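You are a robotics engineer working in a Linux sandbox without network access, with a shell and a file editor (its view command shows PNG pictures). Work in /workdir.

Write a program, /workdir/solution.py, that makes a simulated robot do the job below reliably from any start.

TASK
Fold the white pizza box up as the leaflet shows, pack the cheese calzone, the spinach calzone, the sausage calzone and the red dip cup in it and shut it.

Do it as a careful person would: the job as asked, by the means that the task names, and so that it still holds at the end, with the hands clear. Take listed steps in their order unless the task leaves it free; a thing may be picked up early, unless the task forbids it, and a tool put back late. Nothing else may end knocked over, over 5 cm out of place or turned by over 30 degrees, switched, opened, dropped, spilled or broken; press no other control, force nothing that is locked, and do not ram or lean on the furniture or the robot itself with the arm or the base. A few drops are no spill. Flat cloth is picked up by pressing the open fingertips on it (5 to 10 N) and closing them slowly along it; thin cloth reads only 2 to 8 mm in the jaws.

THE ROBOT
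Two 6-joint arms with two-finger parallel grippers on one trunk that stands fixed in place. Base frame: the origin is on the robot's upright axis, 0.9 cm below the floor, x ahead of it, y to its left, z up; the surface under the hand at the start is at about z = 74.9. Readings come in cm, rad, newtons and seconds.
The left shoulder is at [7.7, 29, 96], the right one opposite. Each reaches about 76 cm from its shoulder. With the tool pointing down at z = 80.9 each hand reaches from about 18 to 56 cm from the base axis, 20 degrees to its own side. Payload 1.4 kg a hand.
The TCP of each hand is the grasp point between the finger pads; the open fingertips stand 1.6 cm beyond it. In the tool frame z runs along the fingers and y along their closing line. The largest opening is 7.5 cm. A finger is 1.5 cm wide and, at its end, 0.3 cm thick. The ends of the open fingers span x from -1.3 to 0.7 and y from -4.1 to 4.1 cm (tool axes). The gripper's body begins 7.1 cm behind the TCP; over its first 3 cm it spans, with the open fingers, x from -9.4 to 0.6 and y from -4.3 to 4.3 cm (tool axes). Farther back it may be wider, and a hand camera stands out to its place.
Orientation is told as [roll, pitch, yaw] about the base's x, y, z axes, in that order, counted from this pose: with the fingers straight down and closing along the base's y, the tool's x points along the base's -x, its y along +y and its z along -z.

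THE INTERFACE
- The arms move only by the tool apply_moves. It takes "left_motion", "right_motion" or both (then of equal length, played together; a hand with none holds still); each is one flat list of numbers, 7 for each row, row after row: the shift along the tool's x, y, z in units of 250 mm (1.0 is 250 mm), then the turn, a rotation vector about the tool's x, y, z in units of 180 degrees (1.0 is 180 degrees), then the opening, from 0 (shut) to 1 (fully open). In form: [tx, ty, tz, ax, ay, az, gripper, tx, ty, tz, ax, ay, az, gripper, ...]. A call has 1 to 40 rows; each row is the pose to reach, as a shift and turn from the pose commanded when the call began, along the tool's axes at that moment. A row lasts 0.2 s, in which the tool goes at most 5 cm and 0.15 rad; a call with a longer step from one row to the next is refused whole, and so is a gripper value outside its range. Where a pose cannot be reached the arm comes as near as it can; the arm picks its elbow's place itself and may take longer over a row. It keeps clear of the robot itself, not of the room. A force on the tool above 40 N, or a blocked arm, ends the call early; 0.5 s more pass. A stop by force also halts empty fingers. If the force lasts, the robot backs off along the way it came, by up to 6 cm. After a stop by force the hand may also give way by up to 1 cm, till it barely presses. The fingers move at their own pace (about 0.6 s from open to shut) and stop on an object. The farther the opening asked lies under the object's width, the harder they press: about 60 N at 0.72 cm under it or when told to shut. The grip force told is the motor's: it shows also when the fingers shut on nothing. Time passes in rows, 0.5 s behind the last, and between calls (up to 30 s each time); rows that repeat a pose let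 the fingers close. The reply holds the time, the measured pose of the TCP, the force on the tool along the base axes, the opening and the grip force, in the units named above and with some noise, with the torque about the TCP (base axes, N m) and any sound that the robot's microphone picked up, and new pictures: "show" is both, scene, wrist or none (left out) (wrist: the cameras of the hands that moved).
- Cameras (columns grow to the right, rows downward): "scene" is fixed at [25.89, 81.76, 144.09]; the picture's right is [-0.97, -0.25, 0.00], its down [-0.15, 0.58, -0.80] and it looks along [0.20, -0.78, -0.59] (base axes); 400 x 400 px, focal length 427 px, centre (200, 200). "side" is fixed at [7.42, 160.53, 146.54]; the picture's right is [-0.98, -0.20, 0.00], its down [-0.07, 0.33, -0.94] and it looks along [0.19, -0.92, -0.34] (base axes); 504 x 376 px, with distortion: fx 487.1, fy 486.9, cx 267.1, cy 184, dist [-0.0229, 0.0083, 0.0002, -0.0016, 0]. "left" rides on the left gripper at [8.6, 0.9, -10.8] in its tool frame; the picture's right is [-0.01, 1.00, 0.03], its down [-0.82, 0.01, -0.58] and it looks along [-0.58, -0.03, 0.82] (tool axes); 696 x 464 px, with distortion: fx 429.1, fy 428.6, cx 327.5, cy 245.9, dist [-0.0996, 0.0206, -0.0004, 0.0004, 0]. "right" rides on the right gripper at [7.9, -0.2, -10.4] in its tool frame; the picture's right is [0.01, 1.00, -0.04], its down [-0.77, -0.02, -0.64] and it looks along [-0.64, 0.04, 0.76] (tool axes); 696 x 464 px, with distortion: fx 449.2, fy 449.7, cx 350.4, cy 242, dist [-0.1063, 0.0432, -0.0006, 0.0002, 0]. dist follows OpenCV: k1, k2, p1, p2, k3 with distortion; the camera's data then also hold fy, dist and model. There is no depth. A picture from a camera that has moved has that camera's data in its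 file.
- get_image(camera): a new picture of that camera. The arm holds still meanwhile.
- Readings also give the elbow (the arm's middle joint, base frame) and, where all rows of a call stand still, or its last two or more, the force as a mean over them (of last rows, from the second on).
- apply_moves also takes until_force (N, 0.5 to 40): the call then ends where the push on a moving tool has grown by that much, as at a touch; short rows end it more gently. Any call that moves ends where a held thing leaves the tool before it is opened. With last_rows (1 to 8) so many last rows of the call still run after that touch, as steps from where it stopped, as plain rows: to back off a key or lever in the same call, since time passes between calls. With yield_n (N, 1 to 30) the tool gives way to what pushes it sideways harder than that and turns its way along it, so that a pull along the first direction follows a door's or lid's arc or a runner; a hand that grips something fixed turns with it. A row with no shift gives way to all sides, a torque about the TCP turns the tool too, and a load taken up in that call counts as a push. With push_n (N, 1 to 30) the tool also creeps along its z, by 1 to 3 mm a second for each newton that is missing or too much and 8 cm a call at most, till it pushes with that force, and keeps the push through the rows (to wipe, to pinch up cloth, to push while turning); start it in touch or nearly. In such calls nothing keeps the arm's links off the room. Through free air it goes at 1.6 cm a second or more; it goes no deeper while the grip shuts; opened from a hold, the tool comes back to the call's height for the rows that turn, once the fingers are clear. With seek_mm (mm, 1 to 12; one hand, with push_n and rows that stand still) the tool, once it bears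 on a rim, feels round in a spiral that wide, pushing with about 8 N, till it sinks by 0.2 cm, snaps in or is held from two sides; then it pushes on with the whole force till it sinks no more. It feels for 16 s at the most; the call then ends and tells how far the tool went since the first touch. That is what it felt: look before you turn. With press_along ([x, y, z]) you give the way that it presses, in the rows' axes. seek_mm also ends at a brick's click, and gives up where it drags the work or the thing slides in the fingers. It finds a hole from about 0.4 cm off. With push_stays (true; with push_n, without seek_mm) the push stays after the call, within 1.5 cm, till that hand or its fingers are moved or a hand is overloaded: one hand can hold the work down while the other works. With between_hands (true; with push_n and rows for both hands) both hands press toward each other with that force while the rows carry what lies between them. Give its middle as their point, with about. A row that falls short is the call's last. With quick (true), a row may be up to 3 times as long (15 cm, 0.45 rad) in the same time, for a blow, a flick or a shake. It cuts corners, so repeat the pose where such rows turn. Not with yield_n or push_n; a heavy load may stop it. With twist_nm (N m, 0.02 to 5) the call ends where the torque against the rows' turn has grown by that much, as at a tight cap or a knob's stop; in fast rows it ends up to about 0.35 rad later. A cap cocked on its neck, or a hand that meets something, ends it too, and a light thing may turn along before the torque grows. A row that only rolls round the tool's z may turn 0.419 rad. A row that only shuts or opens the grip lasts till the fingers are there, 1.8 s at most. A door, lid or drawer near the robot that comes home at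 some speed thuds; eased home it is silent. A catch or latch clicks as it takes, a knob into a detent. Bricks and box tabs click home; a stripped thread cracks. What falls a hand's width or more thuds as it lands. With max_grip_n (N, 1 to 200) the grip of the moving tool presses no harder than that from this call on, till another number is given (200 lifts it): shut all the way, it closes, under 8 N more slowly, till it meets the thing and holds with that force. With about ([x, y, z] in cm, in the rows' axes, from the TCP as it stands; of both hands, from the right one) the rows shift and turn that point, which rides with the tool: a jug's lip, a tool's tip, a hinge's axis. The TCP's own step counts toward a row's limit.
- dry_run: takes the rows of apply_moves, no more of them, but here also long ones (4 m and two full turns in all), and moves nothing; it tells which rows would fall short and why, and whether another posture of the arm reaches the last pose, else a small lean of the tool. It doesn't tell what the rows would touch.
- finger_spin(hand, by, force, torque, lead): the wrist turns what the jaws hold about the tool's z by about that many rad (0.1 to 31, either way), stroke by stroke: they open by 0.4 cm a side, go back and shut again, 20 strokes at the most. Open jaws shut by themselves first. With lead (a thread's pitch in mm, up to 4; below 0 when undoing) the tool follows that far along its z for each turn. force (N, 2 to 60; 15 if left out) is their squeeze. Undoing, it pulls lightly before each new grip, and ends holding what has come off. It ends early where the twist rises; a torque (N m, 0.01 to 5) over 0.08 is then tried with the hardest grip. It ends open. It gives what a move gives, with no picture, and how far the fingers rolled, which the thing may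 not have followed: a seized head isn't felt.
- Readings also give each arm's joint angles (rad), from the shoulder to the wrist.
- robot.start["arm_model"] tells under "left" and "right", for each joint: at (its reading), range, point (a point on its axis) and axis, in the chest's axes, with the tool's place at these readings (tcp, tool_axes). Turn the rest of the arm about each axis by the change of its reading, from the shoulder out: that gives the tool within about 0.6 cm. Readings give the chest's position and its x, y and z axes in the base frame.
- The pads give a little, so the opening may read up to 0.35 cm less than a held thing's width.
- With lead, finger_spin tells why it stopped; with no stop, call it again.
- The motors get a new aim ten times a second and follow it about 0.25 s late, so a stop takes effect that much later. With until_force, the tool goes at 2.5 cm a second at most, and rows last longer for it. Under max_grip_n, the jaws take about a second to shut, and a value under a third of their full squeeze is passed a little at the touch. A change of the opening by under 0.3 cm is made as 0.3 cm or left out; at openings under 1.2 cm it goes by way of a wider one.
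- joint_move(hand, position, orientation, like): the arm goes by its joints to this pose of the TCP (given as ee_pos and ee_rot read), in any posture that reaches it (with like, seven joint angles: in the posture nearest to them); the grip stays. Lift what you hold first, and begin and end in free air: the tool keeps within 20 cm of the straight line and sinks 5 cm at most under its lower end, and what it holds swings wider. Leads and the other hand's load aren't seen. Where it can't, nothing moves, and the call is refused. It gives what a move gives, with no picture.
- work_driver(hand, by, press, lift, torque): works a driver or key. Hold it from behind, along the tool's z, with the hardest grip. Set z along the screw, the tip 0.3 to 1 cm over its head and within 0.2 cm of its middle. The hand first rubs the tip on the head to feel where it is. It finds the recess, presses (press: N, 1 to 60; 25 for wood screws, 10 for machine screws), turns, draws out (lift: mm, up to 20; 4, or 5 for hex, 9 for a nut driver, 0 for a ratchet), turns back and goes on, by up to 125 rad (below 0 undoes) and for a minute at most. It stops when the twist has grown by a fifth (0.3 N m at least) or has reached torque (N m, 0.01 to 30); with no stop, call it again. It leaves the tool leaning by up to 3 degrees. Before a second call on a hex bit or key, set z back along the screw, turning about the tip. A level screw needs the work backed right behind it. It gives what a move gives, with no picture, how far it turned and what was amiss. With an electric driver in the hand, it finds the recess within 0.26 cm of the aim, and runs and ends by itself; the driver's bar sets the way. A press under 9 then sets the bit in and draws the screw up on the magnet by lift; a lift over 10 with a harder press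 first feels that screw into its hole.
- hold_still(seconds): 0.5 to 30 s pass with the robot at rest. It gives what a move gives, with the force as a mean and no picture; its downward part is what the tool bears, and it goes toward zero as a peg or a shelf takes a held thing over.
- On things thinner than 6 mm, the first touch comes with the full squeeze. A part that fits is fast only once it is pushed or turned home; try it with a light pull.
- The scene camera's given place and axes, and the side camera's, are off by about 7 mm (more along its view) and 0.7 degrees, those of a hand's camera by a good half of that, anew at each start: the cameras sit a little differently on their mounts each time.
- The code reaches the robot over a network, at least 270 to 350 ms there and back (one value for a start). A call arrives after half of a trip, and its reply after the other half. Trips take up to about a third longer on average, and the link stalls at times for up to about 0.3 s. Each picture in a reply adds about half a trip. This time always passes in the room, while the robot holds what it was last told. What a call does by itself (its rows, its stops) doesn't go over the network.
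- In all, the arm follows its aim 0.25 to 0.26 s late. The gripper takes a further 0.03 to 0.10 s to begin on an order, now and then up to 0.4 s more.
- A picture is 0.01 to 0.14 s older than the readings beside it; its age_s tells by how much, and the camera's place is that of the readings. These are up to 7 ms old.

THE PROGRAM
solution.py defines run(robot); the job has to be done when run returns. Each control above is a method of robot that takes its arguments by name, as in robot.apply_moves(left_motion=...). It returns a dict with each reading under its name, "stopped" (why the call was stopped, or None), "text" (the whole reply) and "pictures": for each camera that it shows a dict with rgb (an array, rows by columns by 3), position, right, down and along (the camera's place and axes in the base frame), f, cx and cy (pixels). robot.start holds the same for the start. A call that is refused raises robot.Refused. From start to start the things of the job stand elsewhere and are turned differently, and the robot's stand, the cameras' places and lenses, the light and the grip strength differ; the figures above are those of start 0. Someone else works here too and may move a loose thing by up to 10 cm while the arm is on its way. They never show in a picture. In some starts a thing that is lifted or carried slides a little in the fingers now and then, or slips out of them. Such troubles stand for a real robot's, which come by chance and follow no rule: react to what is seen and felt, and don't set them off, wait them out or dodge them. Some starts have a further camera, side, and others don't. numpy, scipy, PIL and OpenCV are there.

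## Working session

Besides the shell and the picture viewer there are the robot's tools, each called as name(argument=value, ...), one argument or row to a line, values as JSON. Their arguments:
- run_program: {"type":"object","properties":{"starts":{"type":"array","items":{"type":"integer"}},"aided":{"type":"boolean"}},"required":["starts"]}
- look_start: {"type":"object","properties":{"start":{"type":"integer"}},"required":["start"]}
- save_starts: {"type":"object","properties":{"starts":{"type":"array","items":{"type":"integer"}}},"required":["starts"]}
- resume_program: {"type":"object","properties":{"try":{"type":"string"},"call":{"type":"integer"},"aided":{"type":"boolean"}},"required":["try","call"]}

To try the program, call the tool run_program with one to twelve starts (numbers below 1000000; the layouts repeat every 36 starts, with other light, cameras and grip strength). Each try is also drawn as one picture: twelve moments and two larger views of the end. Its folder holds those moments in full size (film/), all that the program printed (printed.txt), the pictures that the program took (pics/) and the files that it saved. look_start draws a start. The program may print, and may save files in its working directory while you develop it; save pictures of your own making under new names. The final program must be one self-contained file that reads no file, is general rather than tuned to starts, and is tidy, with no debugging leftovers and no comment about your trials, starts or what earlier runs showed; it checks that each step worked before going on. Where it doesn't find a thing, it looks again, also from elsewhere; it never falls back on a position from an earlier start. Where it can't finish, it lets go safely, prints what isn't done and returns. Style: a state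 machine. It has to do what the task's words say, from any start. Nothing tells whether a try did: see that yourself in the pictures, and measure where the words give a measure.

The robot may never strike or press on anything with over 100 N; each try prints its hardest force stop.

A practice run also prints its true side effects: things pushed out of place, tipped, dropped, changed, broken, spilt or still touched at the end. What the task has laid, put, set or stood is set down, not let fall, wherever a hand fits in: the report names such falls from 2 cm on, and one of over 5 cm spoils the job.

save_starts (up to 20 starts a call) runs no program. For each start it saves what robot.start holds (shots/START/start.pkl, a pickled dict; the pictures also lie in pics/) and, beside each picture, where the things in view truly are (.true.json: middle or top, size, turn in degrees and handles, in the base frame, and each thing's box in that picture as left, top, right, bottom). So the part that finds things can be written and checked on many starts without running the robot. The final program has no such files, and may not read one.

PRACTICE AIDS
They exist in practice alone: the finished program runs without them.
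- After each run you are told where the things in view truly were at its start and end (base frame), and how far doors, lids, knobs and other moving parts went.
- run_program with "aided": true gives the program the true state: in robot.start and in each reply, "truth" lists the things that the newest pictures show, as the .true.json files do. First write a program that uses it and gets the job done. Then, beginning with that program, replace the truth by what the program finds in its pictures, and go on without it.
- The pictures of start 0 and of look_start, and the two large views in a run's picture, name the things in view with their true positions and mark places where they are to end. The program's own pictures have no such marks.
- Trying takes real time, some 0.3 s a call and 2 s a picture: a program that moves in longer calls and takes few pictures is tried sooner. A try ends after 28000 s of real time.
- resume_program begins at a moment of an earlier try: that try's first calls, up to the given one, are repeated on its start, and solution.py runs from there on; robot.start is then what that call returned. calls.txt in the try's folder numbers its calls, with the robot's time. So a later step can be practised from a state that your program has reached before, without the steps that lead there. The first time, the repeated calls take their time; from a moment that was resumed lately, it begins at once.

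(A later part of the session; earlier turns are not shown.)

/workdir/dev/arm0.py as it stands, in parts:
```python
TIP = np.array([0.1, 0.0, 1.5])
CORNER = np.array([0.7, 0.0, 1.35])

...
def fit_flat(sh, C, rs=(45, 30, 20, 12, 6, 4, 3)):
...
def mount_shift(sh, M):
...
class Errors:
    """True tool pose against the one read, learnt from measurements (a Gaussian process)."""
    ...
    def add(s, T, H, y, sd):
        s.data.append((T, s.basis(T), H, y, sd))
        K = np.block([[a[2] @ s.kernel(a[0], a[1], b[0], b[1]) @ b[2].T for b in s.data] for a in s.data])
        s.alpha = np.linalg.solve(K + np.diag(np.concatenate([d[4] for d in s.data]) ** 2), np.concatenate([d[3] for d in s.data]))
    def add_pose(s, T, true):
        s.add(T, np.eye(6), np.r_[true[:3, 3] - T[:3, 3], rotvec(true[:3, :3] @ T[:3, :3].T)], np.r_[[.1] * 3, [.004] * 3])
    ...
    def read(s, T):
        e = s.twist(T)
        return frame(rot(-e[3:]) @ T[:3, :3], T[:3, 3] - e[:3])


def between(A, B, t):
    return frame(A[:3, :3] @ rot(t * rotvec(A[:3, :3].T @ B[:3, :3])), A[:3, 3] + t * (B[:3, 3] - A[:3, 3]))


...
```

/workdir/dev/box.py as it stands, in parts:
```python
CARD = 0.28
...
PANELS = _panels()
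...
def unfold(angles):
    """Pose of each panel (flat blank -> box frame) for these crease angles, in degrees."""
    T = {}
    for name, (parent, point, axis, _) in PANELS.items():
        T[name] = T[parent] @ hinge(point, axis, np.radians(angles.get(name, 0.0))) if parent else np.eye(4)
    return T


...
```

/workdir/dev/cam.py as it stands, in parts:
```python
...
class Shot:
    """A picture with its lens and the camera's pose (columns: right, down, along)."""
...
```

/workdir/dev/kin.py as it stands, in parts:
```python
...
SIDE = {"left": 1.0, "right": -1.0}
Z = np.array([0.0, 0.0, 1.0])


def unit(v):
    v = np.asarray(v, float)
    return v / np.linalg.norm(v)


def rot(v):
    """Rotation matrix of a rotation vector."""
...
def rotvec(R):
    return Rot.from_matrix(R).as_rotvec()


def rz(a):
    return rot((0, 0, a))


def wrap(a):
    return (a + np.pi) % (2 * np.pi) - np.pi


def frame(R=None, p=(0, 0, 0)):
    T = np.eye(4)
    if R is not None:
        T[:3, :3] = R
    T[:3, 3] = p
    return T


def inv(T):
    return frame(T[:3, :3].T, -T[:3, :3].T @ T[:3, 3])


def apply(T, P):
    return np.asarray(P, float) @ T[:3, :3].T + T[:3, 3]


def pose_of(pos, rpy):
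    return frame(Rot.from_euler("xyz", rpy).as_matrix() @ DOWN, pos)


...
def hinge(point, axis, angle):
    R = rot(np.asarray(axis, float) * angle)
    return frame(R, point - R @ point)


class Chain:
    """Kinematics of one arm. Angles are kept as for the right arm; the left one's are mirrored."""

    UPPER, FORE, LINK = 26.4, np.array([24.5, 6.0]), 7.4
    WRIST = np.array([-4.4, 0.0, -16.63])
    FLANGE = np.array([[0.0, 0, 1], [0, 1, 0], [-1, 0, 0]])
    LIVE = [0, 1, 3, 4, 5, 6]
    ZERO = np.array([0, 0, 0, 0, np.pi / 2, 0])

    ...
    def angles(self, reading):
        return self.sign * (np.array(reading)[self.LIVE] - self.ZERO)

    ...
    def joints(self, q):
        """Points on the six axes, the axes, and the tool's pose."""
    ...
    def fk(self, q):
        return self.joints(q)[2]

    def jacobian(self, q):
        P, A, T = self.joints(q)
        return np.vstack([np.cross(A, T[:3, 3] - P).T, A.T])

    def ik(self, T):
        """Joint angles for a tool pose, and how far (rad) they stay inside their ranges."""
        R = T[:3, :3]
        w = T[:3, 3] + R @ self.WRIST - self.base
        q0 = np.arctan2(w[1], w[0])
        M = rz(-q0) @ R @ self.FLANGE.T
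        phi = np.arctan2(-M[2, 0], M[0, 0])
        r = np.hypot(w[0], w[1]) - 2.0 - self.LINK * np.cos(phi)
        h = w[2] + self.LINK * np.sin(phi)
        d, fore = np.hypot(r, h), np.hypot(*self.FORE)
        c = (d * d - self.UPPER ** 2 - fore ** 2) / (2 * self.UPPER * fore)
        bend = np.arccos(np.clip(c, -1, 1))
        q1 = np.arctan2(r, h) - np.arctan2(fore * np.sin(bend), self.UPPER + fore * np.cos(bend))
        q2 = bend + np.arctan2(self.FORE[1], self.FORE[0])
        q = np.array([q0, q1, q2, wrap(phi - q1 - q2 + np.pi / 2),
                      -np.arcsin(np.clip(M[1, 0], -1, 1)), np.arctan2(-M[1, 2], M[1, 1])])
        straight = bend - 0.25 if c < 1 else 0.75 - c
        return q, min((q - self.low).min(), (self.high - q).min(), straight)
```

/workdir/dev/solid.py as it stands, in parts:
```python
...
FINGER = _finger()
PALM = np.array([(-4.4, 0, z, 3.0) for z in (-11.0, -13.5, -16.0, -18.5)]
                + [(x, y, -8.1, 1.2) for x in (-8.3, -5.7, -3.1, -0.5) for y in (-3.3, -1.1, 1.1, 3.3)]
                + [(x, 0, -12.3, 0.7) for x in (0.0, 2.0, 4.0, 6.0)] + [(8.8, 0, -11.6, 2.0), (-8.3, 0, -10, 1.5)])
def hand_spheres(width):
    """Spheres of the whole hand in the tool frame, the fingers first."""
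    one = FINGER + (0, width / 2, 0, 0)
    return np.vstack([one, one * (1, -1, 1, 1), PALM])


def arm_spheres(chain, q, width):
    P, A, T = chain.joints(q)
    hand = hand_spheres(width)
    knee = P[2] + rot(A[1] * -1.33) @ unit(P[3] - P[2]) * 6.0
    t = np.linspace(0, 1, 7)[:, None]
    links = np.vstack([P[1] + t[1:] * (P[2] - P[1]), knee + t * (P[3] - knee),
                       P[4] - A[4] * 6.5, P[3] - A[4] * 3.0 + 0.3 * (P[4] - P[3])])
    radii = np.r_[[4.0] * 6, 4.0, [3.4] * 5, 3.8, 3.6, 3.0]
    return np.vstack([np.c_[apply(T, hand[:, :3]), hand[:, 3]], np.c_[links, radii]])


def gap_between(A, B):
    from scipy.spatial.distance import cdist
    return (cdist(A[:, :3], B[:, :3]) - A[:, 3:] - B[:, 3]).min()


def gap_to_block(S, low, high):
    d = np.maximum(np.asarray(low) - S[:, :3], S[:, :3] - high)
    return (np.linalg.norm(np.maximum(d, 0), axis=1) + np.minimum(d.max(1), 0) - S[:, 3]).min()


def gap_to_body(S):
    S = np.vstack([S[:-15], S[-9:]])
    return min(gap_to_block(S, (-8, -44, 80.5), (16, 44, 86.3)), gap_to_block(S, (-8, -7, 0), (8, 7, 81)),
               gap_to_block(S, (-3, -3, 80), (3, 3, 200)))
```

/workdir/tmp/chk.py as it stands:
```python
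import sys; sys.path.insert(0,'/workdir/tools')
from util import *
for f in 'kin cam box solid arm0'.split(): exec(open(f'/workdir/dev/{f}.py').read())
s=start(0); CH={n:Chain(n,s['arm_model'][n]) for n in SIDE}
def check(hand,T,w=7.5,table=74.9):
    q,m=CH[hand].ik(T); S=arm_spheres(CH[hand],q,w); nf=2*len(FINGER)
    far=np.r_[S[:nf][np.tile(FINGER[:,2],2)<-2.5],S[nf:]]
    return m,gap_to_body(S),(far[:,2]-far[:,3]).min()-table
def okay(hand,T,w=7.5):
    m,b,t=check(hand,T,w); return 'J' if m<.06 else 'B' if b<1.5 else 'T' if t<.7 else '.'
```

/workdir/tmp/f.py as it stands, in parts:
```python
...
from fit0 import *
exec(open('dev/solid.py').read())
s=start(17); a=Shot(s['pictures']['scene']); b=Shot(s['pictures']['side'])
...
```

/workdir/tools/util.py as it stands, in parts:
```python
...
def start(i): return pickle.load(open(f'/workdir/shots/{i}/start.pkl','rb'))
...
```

View /workdir/tmp/m.png

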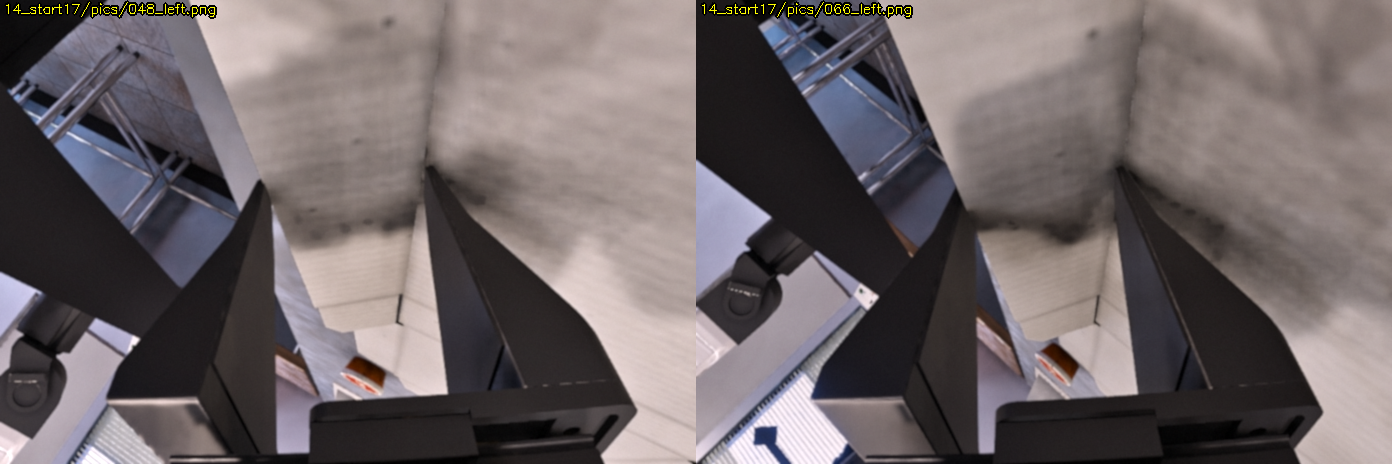

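```bash
cd /workdir; python3 - <<'E'
s=open('dev/kin.py').read()
a=s.index("    def ik(self, T):")
s=s[:a]+'''    def ik(self, T):
        """Joint angles for tool poses (.., 4, 4), and how far (rad) they stay inside their ranges."""
        R = T[..., :3, :3]
        x, y, z = np.moveaxis(T[..., :3, 3] + R @ self.WRIST - self.base, -1, 0)
        q0 = np.arctan2(y, x)
        M = R @ self.FLANGE.T
        c, s = np.cos(q0)[..., None], np.sin(q0)[..., None]
        ahead, aside = c * M[..., 0, :] + s * M[..., 1, :], c * M[..., 1, :] - s * M[..., 0, :]
        phi = np.arctan2(-M[..., 2, 0], ahead[..., 0])
        r = np.hypot(x, y) - 2.0 - self.LINK * np.cos(phi)
        h = z + self.LINK * np.sin(phi)
        fore = np.hypot(*self.FORE)
        c = (r * r + h * h - self.UPPER ** 2 - fore ** 2) / (2 * self.UPPER * fore)
        bend = np.arccos(np.clip(c, -1, 1))
        q1 = np.arctan2(r, h) - np.arctan2(fore * np.sin(bend), self.UPPER + fore * np.cos(bend))
        q2 = bend + np.arctan2(self.FORE[1], self.FORE[0])
        q = np.stack([q0, q1, q2, wrap(phi - q1 - q2 + np.pi / 2), -np.arcsin(np.clip(aside[..., 0], -1, 1)),
                      np.arctan2(-aside[..., 2], aside[..., 1])], -1)
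        straight = np.where(c < 1, bend - 0.3, 0.7 - c)
        return q, np.minimum(np.minimum(q - self.low, self.high - q).min(-1), straight)
'''
s=s.replace('''class Chain:''','''def shift(*p):
    return frame(None, p)


def between(A, B, t):
    return frame(A[:3, :3] @ rot(t * rotvec(A[:3, :3].T @ B[:3, :3])), A[:3, 3] + t * (B[:3, 3] - A[:3, 3]))


def apart(A, B):
    """Distance and angle between two poses."""
    return np.linalg.norm(A[:3, 3] - B[:3, 3]), np.arccos(np.clip((np.sum(A[:3, :3] * B[:3, :3]) - 1) / 2, -1, 1))


def cross(a, b):
    return np.array([a[1] * b[2] - a[2] * b[1], a[2] * b[0] - a[0] * b[2], a[0] * b[1] - a[1] * b[0]])


def aim(place, along, camera, point=TIP):
    """Tool pose that has its point at place, its fingers along one direction and its camera toward another."""
    z = unit(along)
    y = unit(cross(z, camera))
    R = np.array([cross(y, z), y, z]).T
    return frame(R, np.asarray(place, float) - R @ point)


class Chain:''')
s=s.replace("Z = np.array([0.0, 0.0, 1.0])\n","X, Y, Z = np.eye(3)\nTIP = np.array([0.1, 0.0, 1.5])\nDEG = np.pi / 180\n")
open('dev/kin.py','w').write(s)
s=open('dev/solid.py').read()
a=s.index("def arm_spheres")
s=s[:a]+'''def arm_spheres(chain, q, width):
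    """Spheres of the hand, the upper arm, the forearm and the wrist, in the base frame."""
    P, A, T = chain.joints(q)
    hand = hand_spheres(width)
    knee = P[2] + rot(A[1] * -1.33) @ unit(P[3] - P[2]) * 6.0
    t = np.linspace(0, 1, 7)[:, None]
    links = np.vstack([P[1] + t[1:] * (P[2] - P[1]), knee + t * (P[3] - knee),
                       P[4] - A[4] * 6.5, P[3] - A[4] * 3.0 + 0.3 * (P[4] - P[3])])
    radii = np.r_[[4.0] * 6, 4.0, [3.4] * 5, 3.8, 3.6, 3.0]
    return np.vstack([np.c_[apply(T, hand[:, :3]), hand[:, 3]], np.c_[links, radii]])


BULK = np.r_[np.tile(FINGER[:, 2] < -2.5, 2), np.ones(len(PALM) + 15, bool)]


def gap_between(A, B):
    return (cdist(A[:, :3], B[:, :3]) - A[:, 3:] - B[:, 3]).min()


class Blocks:
    """Obstacles as turned blocks, each given as (pose, low corner, high corner)."""

    def __init__(self, blocks):
        self.R = np.array([T[:3, :3] for T, _, _ in blocks])
        self.middle = np.array([apply(T, np.add(a, b) / 2) for T, a, b in blocks])[:, None]
        self.half = np.array([np.subtract(b, a) / 2 for _, a, b in blocks])[:, None]

    def gaps(self, S):
        """Distance of every sphere from every block."""
        d = np.abs((S[:, :3] - self.middle) @ self.R) - self.half
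        return np.linalg.norm(np.maximum(d, 0), axis=-1) + np.minimum(d.max(-1), 0) - S[:, 3]

    def gap(self, S):
        return self.gaps(S).min()


TRUNK = [(np.eye(4), (-8, -44, 80), (16.5, 44, 86.8)), (np.eye(4), (-8, -7, 0), (8, 7, 81)),
         (np.eye(4), (-3, -3, 80), (3, 3, 200))]
'''
s="from scipy.spatial.distance import cdist\n\n\n"+s
open('dev/solid.py','w').write(s)
s=open('dev/box.py').read()
s+='''

def crease(name, angles={}):
    """Frame on a panel's crease, in the box frame: x runs on from the parent panel, y along the crease."""
    parent, point, axis, _ = PANELS[name]
    return unfold(angles)[parent] @ frame(np.array([cross(Z, axis), -axis, Z]).T, point)


def bent(degrees):
    """The turn of a panel about its crease, in the crease's frame."""
    return frame(rot((0, -degrees * DEG, 0)))


def depth_of(name):
    """How far a panel reaches from its crease."""
    _, point, axis, outline = PANELS[name]
    return ((outline - point[:2]) @ cross(Z, axis)[:2]).max()


def box_blocks(B, angles):
    return {n: (B @ T, np.r_[PANELS[n][3].min(0), -CARD / 2], np.r_[PANELS[n][3].max(0), CARD / 2])
            for n, T in unfold(angles).items()}
'''
open('dev/box.py','w').write(s)
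s=open('dev/arm0.py').read()
a=s.index("CORNER ="); b=s.index("def between")
open('dev/see0.py','w').write(s[a:b])
E
cat > dev/arm.py <<'E'
class Fault(Exception):
    """A step did not go as planned."""


class Arm:
    """Moves one arm. Poses are true ones; the motors' friction and the reading's error are allowed for."""

    DEAD = np.array([0.003, 0.026, 0.018, 0.020, 0.018, 0.013])
    STIFF = np.array([80.0, 80, 80, 15, 10, 10])

    def __init__(self, cell, name):
        self.cell, self.name = cell, name
        self.chain = Chain(name, cell.robot.start["arm_model"][name])
        self.err = Errors(self.chain)
        self.mount = None
        self.update(cell.robot.start)
        self.grip = self.width / 7.5
        self.restart()

    def restart(self):
        self.cmd, self.goal = self.read.copy(), self.q.copy()
        self.way, self.trim, self.load = np.zeros(6), np.zeros(6), np.zeros(6)

    def update(self, reply):
        if self.name + "_ee_pos" in reply:
            self.read = pose_of(reply[self.name + "_ee_pos"], reply[self.name + "_ee_rot"])
            self.q = self.chain.ik(self.read)[0]
            self.width = reply[self.name + "_grip_width"]
            self.squeeze = reply[self.name + "_gripper_force"]
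            self.force = np.array(reply[self.name + "_contact_force"])

    @property
    def other(self):
        return self.cell.arms["left" if self.name == "right" else "right"]

    def pose(self):
        return self.err.true(self.read)

    def spheres(self):
        return arm_spheres(self.chain, self.chain.ik(self.pose())[0], self.width)

    def aims(self, Q, push=(0, 0, 0), spot=TIP):
        """Poses to command for these joint angles, so that the tool's spot pushes with that force."""
        out, before = [], self.load
        for k, q in enumerate(Q):
            self.way = np.clip(self.way + (q - self.goal) / 0.003, -1, 1)
            self.goal = q
            full = np.r_[push, cross(self.chain.fk(q)[:3, :3] @ spot, push)]
            self.load = before + (full - before) * min(1, (k + 1) / min(len(Q), 3))
            strain = self.chain.jacobian(q).T @ self.load / 100 / self.STIFF
            T = self.chain.fk(q + self.way * self.DEAD + self.trim + strain)
            last = out[-1] if out else self.cmd
            d, a = apart(last, T)
            n = int(max(d / 4.8, a / 0.145)) + 1
            out += [between(last, T, (i + 1) / n) for i in range(n)]
        return out

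    def send(self, aims, width=None, hold=1, **options):
        """Plays the aims. The opening goes to width (cm), or through a list of widths."""
        aims = aims + [aims[-1] if aims else self.cmd] * hold
        grips = np.atleast_1d(self.grip if width is None else np.divide(width, 7.5))
        grips = np.interp(np.arange(len(aims)), np.linspace(0, max(len(aims) - hold - 1, 1), len(grips)), grips)
        show = options.pop("show", "none")
        for k in range(0, len(aims), 40):
            rows = []
            for T, self.grip in zip(aims[k:k + 40], grips[k:]):
                D = inv(self.cmd) @ T
                rows += [*(D[:3, 3] / 25), *(rotvec(D[:3, :3]) / np.pi), self.grip]
            reply = self.cell.call("apply_moves", **{self.name + "_motion": [float(v) for v in rows]},
                                   show=show if k + 40 >= len(aims) else "none", **options)
            self.cmd = T
            if reply["stopped"] or "out of reach" in reply["text"]:
                self.restart()
                raise Fault(f"{self.name} arm: " + (reply["stopped"] or reply["text"].split("out of reach")[1][:150]))
        return reply

    def line(self, poses, step=1.5, turn=0.1, push=(0, 0, 0), spot=TIP, **options):
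        """Straight lines through the poses."""
        path, A = [], self.chain.fk(self.goal)
        for T in np.reshape(poses, (-1, 4, 4)):
            B = self.err.read(T)
            d, a = apart(A, B)
            n = int(max(d / step, a / turn) - 1e-6) + 1
            path += [between(A, B, (i + 1) / n) for i in range(n)]
            A = B
        Q, room = self.chain.ik(np.array(path))
        if room.min() < 0.0:
            raise Fault(f"{self.name} arm: the way is out of its range {Q[room.argmin()].round(2)}")
        return self.send(self.aims(Q, push, spot), **options)

    def jaws(self, width, rows=3, **options):
        return self.send([], width, rows, **options)

    def settle(self, within=0.12, tries=3):
        """Takes out what the arm has stayed short of its goal."""
        for _ in range(tries):
            d, a = apart(self.read, self.chain.fk(self.goal))
            if d < within and a < 0.015:
                break
            short = self.goal - self.q
            self.trim = self.trim + short * (np.abs(short) > 0.0015)
            self.way = np.where(np.abs(short) > 0.003, np.sign(short), self.way)
            self.send(self.aims([self.goal]))

    def go(self, T, width=None, **options):
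        """Goes to a pose through free air."""
        end, room = self.chain.ik(self.err.read(T))
        if room < 0:
            raise Fault(f"{self.name} arm: the pose is out of its range {end.round(2)}")
        gap = self.cell.gauge(self, max(self.width, width or 0))
        self.trim = np.zeros(6)
        Q = [q for a, b in self.route(self.goal, end, gap) for q in self.steps(a, b, 3.4, 0.115)]
        return self.send(self.aims(Q), width, **options)

    def steps(self, a, b, step, turn):
        T = [self.chain.fk(a + (b - a) * t) for t in np.linspace(0, 1, 5)]
        d, w = np.max([apart(A, B) for A, B in zip(T, T[1:])], 0) * 4
        n = int(max(d / step, w / turn)) + 1
        return [a + (b - a) * (i + 1) / n for i in range(n)]

    def route(self, start, end, gap):
        """Legs in joint space that keep clear of everything; the ends may lie closer than the rest."""
        ends = [(self.chain.fk(q), min(gap(q) - 0.3, 2.5)) for q in (start, end)]

        def free(q):
            T = self.chain.fk(q)
            return gap(q) > min([2.5] + [g + 0.2 * apart(T, E)[0] for E, g in ends])

        def clear(a, b):
            Q = self.steps(a, b, 1.5, 0.08)
            return all(free(q) for q in Q[len(Q) // 2::4] + Q)

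        def raised(q, T):
            ways = [T @ shift(0, 0, -back) for back in (0, 4)]
            Q, room = self.chain.ik(np.array([shift(0, 0, up) @ A for up in (5, 10) for A in ways]))
            return [p for p in Q[room > 0.05] if clear(q, p)]

        if clear(start, end):
            return [(start, end)]
        trees = [[[q]] + [[q, p] for p in raised(q, T)] for q, (T, _) in zip((start, end), ends)]
        for a in trees[0]:
            for b in trees[1]:
                if clear(a[-1], b[-1]):
                    return list(zip(a + b[::-1], (a + b[::-1])[1:]))
        rng = np.random.default_rng(0)
        for k in range(1500):
            target = np.clip(start + (end - start) * rng.random() + rng.normal(0, 0.6, 6),
                             self.chain.low + 0.1, self.chain.high - 0.1)
            joined = []
            for tree in trees[::1 if k % 2 else -1]:
                near = min(tree, key=lambda p: np.linalg.norm(p[-1] - target))
                if not joined:
                    target = near[-1] + (target - near[-1]) * min(1, 0.7 / np.linalg.norm(target - near[-1]))
                if self.chain.ik(self.chain.fk(target))[1] < 0.05 or not clear(near[-1], target):
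                    break
                tree.append(near + [target])
                joined.append(tree)
            if len(joined) == 2:
                nodes, legs = trees[0][-1] + trees[1][-1][-2::-1], []
                while len(nodes) > 1:
                    far = next(j for j in range(len(nodes) - 1, 0, -1) if j == 1 or clear(nodes[0], nodes[j]))
                    legs.append((nodes[0], nodes[far]))
                    nodes = nodes[far:]
                return legs
        raise Fault(f"{self.name} arm: no free way")
E
cat > dev/cell0.py <<'E'
NAMES = {'right side': 'side+', 'left side': 'side-', 'front wall': 'front', 'wall top': 'rim', 'inner wall': 'inner', 'back wall': 'back', 'lid': 'lid', 'lid flap': 'flap',
         'right lid wing': 'wing+', 'left lid wing': 'wing-', 'right front ear': 'front ear+', 'left front ear': 'front ear-', 'right back ear': 'back ear+', 'left back ear': 'back ear-'}
import itertools


class Cell:
    def __init__(s, robot):
        s.robot = robot; s.ang = {}; s.B = None; s.things = {}; s.truth(robot.start)
        s.arms = {n: Arm(s, n) for n in SIDE}; s.L = s.arms['left']; s.R = s.arms['right']
        s.table = s.B[2, 3] - CARD / 2
    def truth(s, o):
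        T = {t['name']: t for t in o.get('truth', [])}; s.seen = {}
        for k, v in NAMES.items():
            if 'white pizza box ' + k in T: s.seen[v] = s.ang[v] = T['white pizza box ' + k]['now']
        for n, t in T.items():
            if 'pizza' not in n and 'size' in t: s.things[n] = (frame(rz(t['yaw'] * DEG), t['centre']), -np.array(t['size']) / 2, np.array(t['size']) / 2)
        b = T.get('white pizza box')
        if b:
            s.b = b; a = np.radians(b['yaw']); ax = [np.angle(complex(*T['white pizza box ' + k]['pivot'][:2]) - complex(*b['centre'][:2])) - o for k, o in (('back wall', np.pi / 2), ('front wall', -np.pi / 2), ('right side', 0), ('left side', np.pi)) if 'white pizza box ' + k in T]
            if ax: a += np.mean(wrap(np.array(ax) - a)) * len(ax) / (len(ax) + 1)
            s.B = frame(rz(a), [*b['centre'][:2], (b['centre'][2] + sum(b['foot_top_z'])) / 3 if s.B is None else s.B[2, 3]])
    def call(s, name, **kw):
        o = getattr(s.robot, name)(**kw); s.truth(o); s.o = o
        for a in s.arms.values(): a.update(o)
        for l in o['text'].split('\n'):
            if 'sound' in l or 'hear' in l or 'click' in l: print('   ##', l)
        return o
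    def say(s, tag, *arms, pt=TIP, only=None):
        print(f'[{s.robot.n}]', tag, *s.b['centre'], s.b['yaw'], s.b['tilt'], '|', *[f'{k}={v:.0f}' for k, v in sorted(s.seen.items()) if abs(v) > 1.5 and (only is None or k in only)],
              *[f'| {a.name[0]} {apply(inv(s.B) @ a.pose(), pt).round(1)} F{(s.B[:3,:3].T@a.force).round(0)} w{a.width}' for a in arms])
    def fixed(s):
        return TRUNK + list(s.things.values())
    def gauge(s, arm, width):
        blocks = Blocks(s.fixed() + list(box_blocks(s.B, s.ang).values())); other = arm.other.spheres()
        def gap(q):
            S = arm_spheres(arm.chain, q, width)
            return min(blocks.gap(S), (S[:, 2] - S[:, 3]).min() - s.table, gap_between(S[BULK], other[BULK]) - .5, gap_between(S[-17:-16], S[-15:-3]))
        return gap
    def choose(s, options, width=3.0, hands=SIDE, B=None):
        """options: {key: poses in the box frame}. Returns the best (arm, key)."""
        keys = list(options); P = (s.B if B is None else B) @ np.array([options[k] for k in keys]); blocks = Blocks(s.fixed()); found = []
        for h in hands:
            Q, room = s.arms[h].chain.ik(P); room = np.where(np.abs(np.diff(Q, axis=1)).max((1, 2)) < 2, room.min(1), -1)
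            found += [(min(room[i] / .35, 1) - .003 * np.abs(k[0]), h, k, Q[i]) for i, k in enumerate(keys) if room[i] > .03]
        best = (0, None, None)
        for top, h, k, Q in sorted(found, key=lambda f: -f[0]):
            if top <= best[0]: break
            S = np.vstack([arm_spheres(s.arms[h].chain, q, width)[BULK] for q in Q])
            v = min(top, (blocks.gap(S) - 1) / 2.5, ((S[:, 2] - S[:, 3]).min() - s.table - .4) / 1.2)
            if v > best[0]: best = (v, s.arms[h], k)
        if best[1] is None: raise Fault('no way')
        print('choose', round(best[0], 2), best[1].name, best[2])
        return best[1:]
    def look(s, a, o=None):
        sh = Shot((o or s.call('get_image', camera=a.name))['pictures'][a.name]); M = inv(a.read) @ sh.T
        if a.width > 7.3 and a.mount is None: a.mount = mount_shift(sh, M)
        if a.mount is None: print('no mount'); return
        M = shift(*a.mount) @ M
        C, n, m = fit_flat(sh, inv(s.B) @ a.pose() @ M)
        true = s.B @ C @ inv(M)
        print('look', a.name, n, round(m, 2), (true[:3, 3] - a.pose()[:3, 3]).round(2), np.degrees(rotvec(true[:3, :3] @ a.pose()[:3, :3].T)).round(1))
        if n > 80 and m < .5: a.err.add_pose(a.read, true)
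    def park(s, a):
        a.go(pose_of([27, 44 * SIDE[a.name], 97], [0, -.15, .5 * SIDE[a.name]]), 7.5)
    def at(s, *a):
        return s.B @ aim(*a)
    def dump(s):
        import pickle
        pickle.dump(({n: {k: v for k, v in a.__dict__.items() if k not in ('cell', 'chain', 'err')} | {'data': a.err.data, 'alpha': a.err.alpha} for n, a in s.arms.items()}, s.ang, s.things, s.B, s.b), open(f'state{s.robot.n}.pkl', 'wb'))
        print('dump', s.robot.n)
    def load(s, blob):
        import pickle, base64
        A, s.ang, s.things, s.B, s.b = pickle.loads(base64.b64decode(blob))
        for n, d in A.items():
            a = s.arms[n]; a.err.data = d.pop('data'); a.err.alpha = d.pop('alpha'); a.__dict__.update(d)
E
cat runs/014_start17/calls.txt | head -8 | cut -c1-200
```

```text
1 3.1 s apply_moves
2 4.9 s apply_moves
3 7.5 s apply_moves
4 9.9 s apply_moves
5 11.9 s apply_moves
6 13.2 s apply_moves
7 15.2 s apply_moves
8 16.6 s apply_moves
```

```bash
cd /workdir; cat > dev/ops0.py <<'E'
def pinch(W, name, top=55, hands=SIDE, us=(0,-3,3), F=17, G=9, inside=1.0, w=7.2):
    C = crease(name, W.ang)
    def pose(fore, flip, u, w, lean=3):
        R = rot((0, lean * DEG, 0)) @ aim((0, 0, 0), (0, np.tan(fore * DEG), -1), (0, flip, 0))[:3, :3]
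        spot = np.array([.6 if R[2, 0] < 0 else -.4, -np.sign(R[0, 1]) * (w / 2 + .1), 1.45])
        return frame(R, (-inside, u, CARD / 2) - R @ spot), spot
    roll = lambda a: hinge(np.array([-.7, 0, .15]), -Y, a * DEG)
    opts = {}
    for k in itertools.product(range(-40, 41, 10), (1, -1), us):
        T = pose(*k, w)[0]; opts[k] = [C @ shift(0, 0, 4) @ T] + [C @ roll(a) @ T for a in (0, top / 2, top)] + [C @ shift(0, 0, 3) @ roll(top) @ T]
    A, k = W.choose(opts, w, hands); T, spot = pose(*k, w)
    A.go(W.B @ C @ shift(0, 0, 4) @ T, w, max_grip_n=200); A.settle()
    A.line(W.B @ C @ T, step=.8); A.line(W.B @ C @ T, push=(0, 0, -F), spot=(0, 0, 1.5), hold=2)
    A.jaws(0, 5, max_grip_n=G); w0 = A.width
    spot = pose(*k, A.width)[1]; T0 = A.pose(); c = apply(T0, spot); A.goal = A.q.copy(); n = int(top * DEG / .135) + 1
    A.line([hinge(c, -(W.B @ C)[:3, 1], top * DEG * (i + 1) / n) @ T0 for i in range(n)], turn=.15, push=(0, 0, -F), spot=spot)
    print('pinch', name, 'w', w0, A.width, 'peak', W.ang[name], W.ang['rim'] if name == 'inner' else '')
    ok = A.width > 2.5
    A.jaws(7.5, 3, max_grip_n=200)
    A.line([shift(0, 0, 1) @ A.pose(), shift(0, 0, 5) @ A.pose()], show='wrist'); W.say('pinched')
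    return ok


def hold_pose(name, a, psi, flip, u, deep=2.1):
    along = np.array([-np.cos(psi * DEG), np.sin(psi * DEG), 0])
    return bent(a) @ aim((depth_of(name) - deep, u, 0), along, flip * cross(Z, along))


def grab(W, name, a0, a1, hands=SIDE, us=(0,-3,3), psis=range(-50, 51, 10), w=3.0):
    C = crease(name, W.ang)
    opts = {k: [C @ hold_pose(name, a0, *k) @ shift(0, 0, -4.5)] + [C @ hold_pose(name, a, *k) for a in np.linspace(a0, a1, 5)] + [C @ hold_pose(name, a1 - 40, *k) @ shift(0, 0, -5)]
            for k in itertools.product(psis, (1, -1), us)}
    A, k = W.choose(opts, w, hands)
    A.go(W.B @ opts[k][0], w); A.settle(); A.line(W.B @ opts[k][1], step=1); A.settle()
    A.jaws(0, 3); W.say('grabbed', A)
    H = W.B @ C
    def turn(a, b, **kw): A.line([H @ hold_pose(name, t, *k) for t in np.linspace(a, b, int(abs(b - a) / 7) + 2)[1:]], turn=.15, **kw)
    return A, turn
E
cat > dev/e5.py <<'E'
def main(robot):
    W=Cell(robot); L,R=W.L,W.R
    W.things['leaflet']=(frame(rz(.15),[78,8,75]),(-12,-22,0),(12,22,27))
    W.park(R)
    for p,al,x in (([3,-3,16],[0,0.1,-1],[1,-.4,0]),([6,-10,11],[-.1,.2,-1],[.6,-1,0]),([12,-3,8],[.1,.36,-1],[0,-1,0]),([14,-3,8],[-.7,.3,-1],[0,-1,0])):
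        W.look(L,L.go(W.at(p,al,x),show='wrist'))
    N='side+'
    for _ in range(3):
        if pinch(W,N,hands=['left']): break
    W.dump()
    a=max(W.ang[N],40)
    A,turn=grab(W,N,a,140,hands=['left'])
    for top,wait in ((90,0),(90,30),(110,0),(125,0),(140,0),(140,30)):
        turn(a,top); peak=W.ang[N]; W.say('top',A,only=[N])
        if wait: W.call('hold_still',seconds=wait)
        a=top-38; turn(top,a); A.jaws(5,4); print('  ==>',top,wait,'peak',peak,'rest',W.ang[N]); A.jaws(0,4)
    A.jaws(3,3); A.line(A.pose()@shift(0,0,-5),show='wrist'); W.say('end')
E
./mk kin cam box solid see0 arm cell0 ops0 e5
```

```text
(no output)
```

run_program(
  starts=[17],
  aided=true,
)

```text
start 17: the program ran to its end; ended at 31 s after 13 calls; force stops 1, the hardest at 40 N; side effects: calzone box is still touched; calzone box right side is still touched; picture: runs/015_start17/film.png
truly, at the start (base frame, cm): white pizza box middle [43.9, 6.2, 75.1], turned -168.0 degrees; cheese calzone middle [25.9, 32.6, 76.0], turned -116.0 degrees; white pizza box inside top [43.9, 6.0, 75.2], turned -168.0 degrees; spinach calzone middle [46.2, 42.5, 76.0], turned 97.0 degrees; sausage calzone middle [65.9, -33.4, 76.0], turned -55.0 degrees; red dip cup middle [38.4, -35.6, 76.2], turned -74.0 degrees; white pizza box right back ear middle [34.1, -9.4, 75.1], turned to 0.0 degrees (shut 90.0, open 0.0); white pizza box front wall middle [41.1, 19.2, 75.1], turned to -0.0 degrees (shut 90.0, open 0.0); white pizza box right front ear middle [28.6, 16.5, 75.1], turned to -0.0 degrees (shut 90.0, open 0.0); white pizza box wall top middle [40.4, 22.2, 75.1], turned to -0.0 degrees (shut 90.0, open 0.0); white pizza box inner wall middle [39.8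, 25.0, 75.1], turned to 0.0 degrees (shut 90.0, open 0.0); white pizza box right side middle [31.3, 3.5, 75.1], turned to 0.0 degrees (shut 90.0, open 0.0); white pizza box right lid wing middle [37.8, -22.2, 75.1], turned to 0.0 degrees (shut 90.0, open 0.0); white pizza box back wall middle [46.6, -6.8, 75.1], turned to -0.0 degrees (shut 90.0, open 0.0); white pizza box left front ear middle [53.6, 21.8, 75.1], turned to -0.0 degrees (shut 90.0, open 0.0); white pizza box lid middle [49.3, -19.3, 75.1], turned to 0.0 degrees (shut 90.0, open 0.0)
truly, at the end (base frame, cm): white pizza box middle [44.1, 5.8, 75.1], turned -167.0 degrees; cheese calzone middle [25.9, 32.6, 76.0], turned -116.0 degrees; white pizza box inside top [44.1, 5.7, 75.2], turned -167.0 degrees; spinach calzone middle [46.2, 42.5, 76.0], turned 97.0 degrees; sausage calzone middle [66.1, -33.4, 76.0], turned -57.0 degrees; red dip cup middle [38.4, -35.6, 76.2], turned -74.0 degrees; white pizza box right side middle [31.6, 3.0, 75.3], turned to 3.5 degrees (shut 90.0, open 0.0); white pizza box right front ear middle [28.7, 15.9, 75.3], turned to 0.0 degrees (shut 90.0, open 0.0); white pizza box right back ear middle [34.5, -9.9, 75.3], turned to 0.0 degrees (shut 90.0, open 0.0); white pizza box front wall middle [41.2, 18.8, 75.1], turned to 0.0 degrees (shut 90.0, open 0.0); white pizza box back wall middle [47.0, -7.2, 75.1], turned to 0.0 degrees (shut 90.0, open 0.0); white pizza box wall top middle [40.5, 21.7, 75.1], turned to 0.0 degrees (shut 90.0, open 0.0); white pizza box inner wall middle [39.9, 24.6, 75.1], turned to 0.0 degrees (shut 90.0, open 0.0); white pizza box left side middle [56.6, 8.6, 75.1], turned to 0.0 degrees (shut 90.0, open 0.0); white pizza box right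 lid wing middle [38.4, -22.6, 75.1], turned to 0.0 degrees (shut 90.0, open 0.0); white pizza box left front ear middle [53.7, 21.6, 75.1], turned to 0.0 degrees (shut 90.0, open 0.0)
truly, parts that move: white pizza box right back ear turns from 90 (shut) to 0 (open) degrees: 0 at the start, 0 to 0 on the way, 0 at the end; white pizza box front wall turns from 90 (shut) to 0 (open) degrees: -0 at the start, -0 to -0 on the way, 0 at the end; white pizza box right front ear turns from 90 (shut) to 0 (open) degrees: -0 at the start, -0 to -0 on the way, 0 at the end; white pizza box wall top turns from 90 (shut) to 0 (open) degrees: -0 at the start, -0 to -0 on the way, 0 at the end; white pizza box inner wall turns from 90 (shut) to 0 (open) degrees: 0 at the start, 0 to 0 on the way, 0 at the end; white pizza box right side turns from 90 (shut) to 0 (open) degrees: 0 at the start, 0 to 3.5 on the way, 3.5 at the end; white pizza box right lid wing turns from 90 (shut) to 0 (open) degrees: 0 at the start, 0 to 0 on the way, 0 at the end; white pizza box back wall turns from 90 (shut) to 0 (open) degrees: -0 at the start, -0 to -0 on the way, 0 at the end
look left 146 0.12 [ 0.03 -0.3  -0.19] [-0.3 -2.8 -2.4]
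look left 229 0.16 [-0.06 -0.3   0.27] [ 0.3 -0.4 -0.2]
look left 153 0.18 [ 0.11 -0.21 -0.11] [-0.2 -0.3  0.6]
look left 200 0.2 [-0.54 -0.32  0.28] [ 0.2  0.5 -0.4]
choose 0.8 left (40, -1, 0)
  File "solution.py", line 747, in main
    if pinch(W,N,hands=['left']): break
  File "solution.py", line 714, in pinch
    A.line([hinge(c, -(W.B @ C)[:3, 1], top * DEG * (i + 1) / n) @ T0 for i in range(n)], turn=.15, push=(0, 0, -F), spot=spot)
  File "solution.py", line 543, in line
    return self.send(self.aims(Q, push, spot), **options)
  File "solution.py", line 528, in send
    raise Fault(f"{self.name} arm: " + (reply["stopped"] or reply["text"].split("out of reach")[1][:150]))
<run_path>.Fault: left arm: stopped in row 3 (left hand): the force on the tool passed its limit at 40 N (the readings are from after the stop); the commanded pose is now the measured one
calls 13 cpu 0.4
```

```bash
cd /workdir; cat > lp <<'E'
#!/bin/bash
d=$(ls -d /workdir/runs/* | sort | tail -${1:-1} | head -1); echo $d; cut -c1-${2:-170} $d/printed.txt
E
chmod +x lp; ./lp | head -22
```

```text
/workdir/runs/015_start17
look left 146 0.12 [ 0.03 -0.3  -0.19] [-0.3 -2.8 -2.4]
look left 229 0.16 [-0.06 -0.3   0.27] [ 0.3 -0.4 -0.2]
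look left 153 0.18 [ 0.11 -0.21 -0.11] [-0.2 -0.3  0.6]
look left 200 0.2 [-0.54 -0.32  0.28] [ 0.2  0.5 -0.4]
choose 0.8 left (40, -1, 0)
  File "solution.py", line 747, in main
    if pinch(W,N,hands=['left']): break
  File "solution.py", line 714, in pinch
    A.line([hinge(c, -(W.B @ C)[:3, 1], top * DEG * (i + 1) / n) @ T0 for i in range(n)], turn=.15, push=(0, 0, -F), spot=spot)
  File "solution.py", line 543, in line
    return self.send(self.aims(Q, push, spot), **options)
  File "solution.py", line 528, in send
    raise Fault(f"{self.name} arm: " + (reply["stopped"] or reply["text"].split("out of reach")[1][:150]))
<run_path>.Fault: left arm: stopped in row 3 (left hand): the force on the tool passed its limit at 40 N (the readings are from after the stop); the commanded pose is now
calls 13 cpu 0.4
```

```bash
cd /workdir; cat > tmp/f.py <<'E'
exec(open('/workdir/tmp/chk.py').read())
d,a,b=sys.argv[1],int(sys.argv[2]),int(sys.argv[3]); h=sys.argv[4] if len(sys.argv)>4 else 'left'
L=pickle.load(open(glob.glob(f'runs/{d}*')[0]+'/log.pkl','rb'))
for e in L[a:b]:
    o=e['out']
    if h+'_ee_pos' in o: print(e['n'],len(e['kw'].get(h+'_motion',[]))//7,o['clock'],o[h+'_ee_pos'],o[h+'_contact_force'],o[h+'_ft_torque'],o[h+'_grip_width'],CH[h].angles(o[h+'_joint angles']).round(2))
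E
python3 tmp/f.py 015 7 14; python3 tmp/f.py 014 45 52
```

```text
7 2 16.9 [31.31, 4.52, 80.63] [-0.7, -0.4, -2.6] [0.13, 0.09, 0.09] 7.2 [-0.66  0.29  2.36 -0.06  0.42  0.56]
8 2 18.2 [31.38, 4.63, 80.12] [-2.5, 2.1, 2.1] [-0.02, 0.09, 0.04] 7.2 [-0.66  0.3   2.35 -0.06  0.42  0.56]
9 2 19.4 [31.3, 4.72, 80.54] [4.0, -2.3, -1.4] [-0.02, -0.1, 0.07] 7.2 [-0.66  0.29  2.37 -0.06  0.42  0.56]
10 6 21.5 [30.89, 5.0, 76.2] [-0.9, 0.2, 4.2] [0.09, 0.11, 0.0] 7.2 [-0.66  0.44  2.4  -0.22  0.42  0.56]
11 4 23.1 [30.82, 5.28, 75.97] [-0.2, 4.5, 23.4] [-0.06, 0.33, -0.18] 7.17 [-0.65  0.44  2.41 -0.24  0.43  0.57]
12 5 29.7 [30.87, 5.25, 75.94] [-1.8, 3.5, 22.6] [0.0, -0.01, -0.12] 5.67 [-0.65  0.44  2.41 -0.25  0.43  0.57]
13 9 31.1 [31.71, 4.64, 76.42] [2.2, 1.2, 4.2] [0.01, -0.06, -0.03] 5.58 [-0.61  0.47  2.34 -0.18  0.51  0.57]
45 3 99.1 [30.95, 5.03, 80.03] [4.5, -3.2, -0.8] [0.0, 0.08, -0.09] 6.9 [-0.76  0.4   2.1   0.35  0.2   0.56]
46 6 101.2 [30.87, 5.06, 76.66] [0.0, 0.5, 2.8] [0.06, 0.08, -0.05] 6.9 [-0.76  0.49  2.14  0.22  0.2   0.55]
47 4 102.8 [30.7, 5.4, 76.41] [2.8, 2.7, 22.1] [-0.15, 0.75, -0.27] 6.87 [-0.76  0.5   2.14  0.22  0.19  0.55]
48 5 109.5 [30.58, 5.31, 76.41] [-1.4, 3.1, 23.7] [-0.11, -0.02, -0.13] 5.58 [-0.76  0.5   2.14  0.22  0.18  0.55]
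49 7 112.2 [32.75, 5.34, 78.88] [-2.9, 0.1, 19.2] [0.23, -0.5, 0.08] 4.8 [-0.48  1.04  1.27  1.26  0.79  0.85]
50 4 114.0 [32.75, 5.34, 78.88] [-3.2, 0.3, 20.2] [0.22, -0.5, 0.07] 4.8 [-0.48  1.04  1.27  1.26  0.79  0.85]
51 4 115.7 [32.75, 5.34, 78.88] [-2.9, 0.8, 19.4] [0.19, -0.5, 0.1] 4.8 [-0.48  1.04  1.27  1.26  0.8   0.85]
```

```bash
cd /workdir; cat > dev/e6.py <<'E'
def main(robot):
    W=Cell(robot); L,R=W.L,W.R
    W.park(R)
    for p,al,x in (([3,-3,16],[0,0.1,-1],[1,-.4,0]),([6,-10,11],[-.1,.2,-1],[.6,-1,0]),([12,-3,8],[.1,.36,-1],[0,-1,0]),([12,0,8],[.1,.7,-1],[0,-1,0])):
        W.look(L,L.go(W.at(p,al,x),show='wrist'))
    name='side+'; C=crease(name); A=L; inside=1.; w=7.2; y0=W.B[1,3]
    def pose(fore, flip, u, w, lean=3):
        R = rot((0, lean * DEG, 0)) @ aim((0, 0, 0), (0, np.tan(fore * DEG), -1), (0, flip, 0))[:3, :3]
        spot = np.array([.6 if R[2, 0] < 0 else -.4, -np.sign(R[0, 1]) * (w / 2 + .1), 1.45])
        return frame(R, (-inside, u, CARD / 2) - R @ spot), spot
    for fore in (10,35):
      for F,G,n in ((8,5,6),(8,8,6),(12,5,6),(12,8,6),(12,12,6),(12,8,3),(16,8,6),(16,12,6)):
        k=(fore,-1,0); T,spot=pose(*k,w); top=17
        try:
            A.line(W.B @ C @ shift(0, 0, 3) @ T, width=w, max_grip_n=200,hold=2); b0=W.B[:3,3].copy()
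            A.line(W.B @ C @ T, step=.8,hold=0); A.line(W.B @ C @ T, push=(0, 0, -F), spot=spot*[1,.4,1], hold=2); f=A.force[2]
            A.jaws(4, 3, max_grip_n=G); w0 = A.width; g0=A.squeeze
            spot = pose(*k, A.width)[1]; T0 = A.pose(); c = apply(T0, spot); A.goal = A.q.copy(); xi=apply(inv(W.B),c)[0]
            A.line([hinge(c, -(W.B @ C)[:3, 1], top * DEG * (i + 1) / n) @ T0 for i in range(n)], turn=.15, push=(0, 0, -F), spot=spot,hold=2)
            print(fore,(F,G,n),f'f {f} {A.force[2]} xi {xi:.1f} w {w0} {A.width} g {g0} {A.squeeze} peak {W.ang[name]}',(W.B[:3,3]-b0)[:2].round(1))
        except Fault as e: print(fore,(F,G,n),str(e)[:90])
        A.jaws(7.5, 2, max_grip_n=200); A.line(shift(0, 0, 3) @ A.pose(),show='wrist' if G==12 else 'none')
E
./mk kin cam box solid see0 arm cell0 ops0 e6
```

```text
(no output)
```

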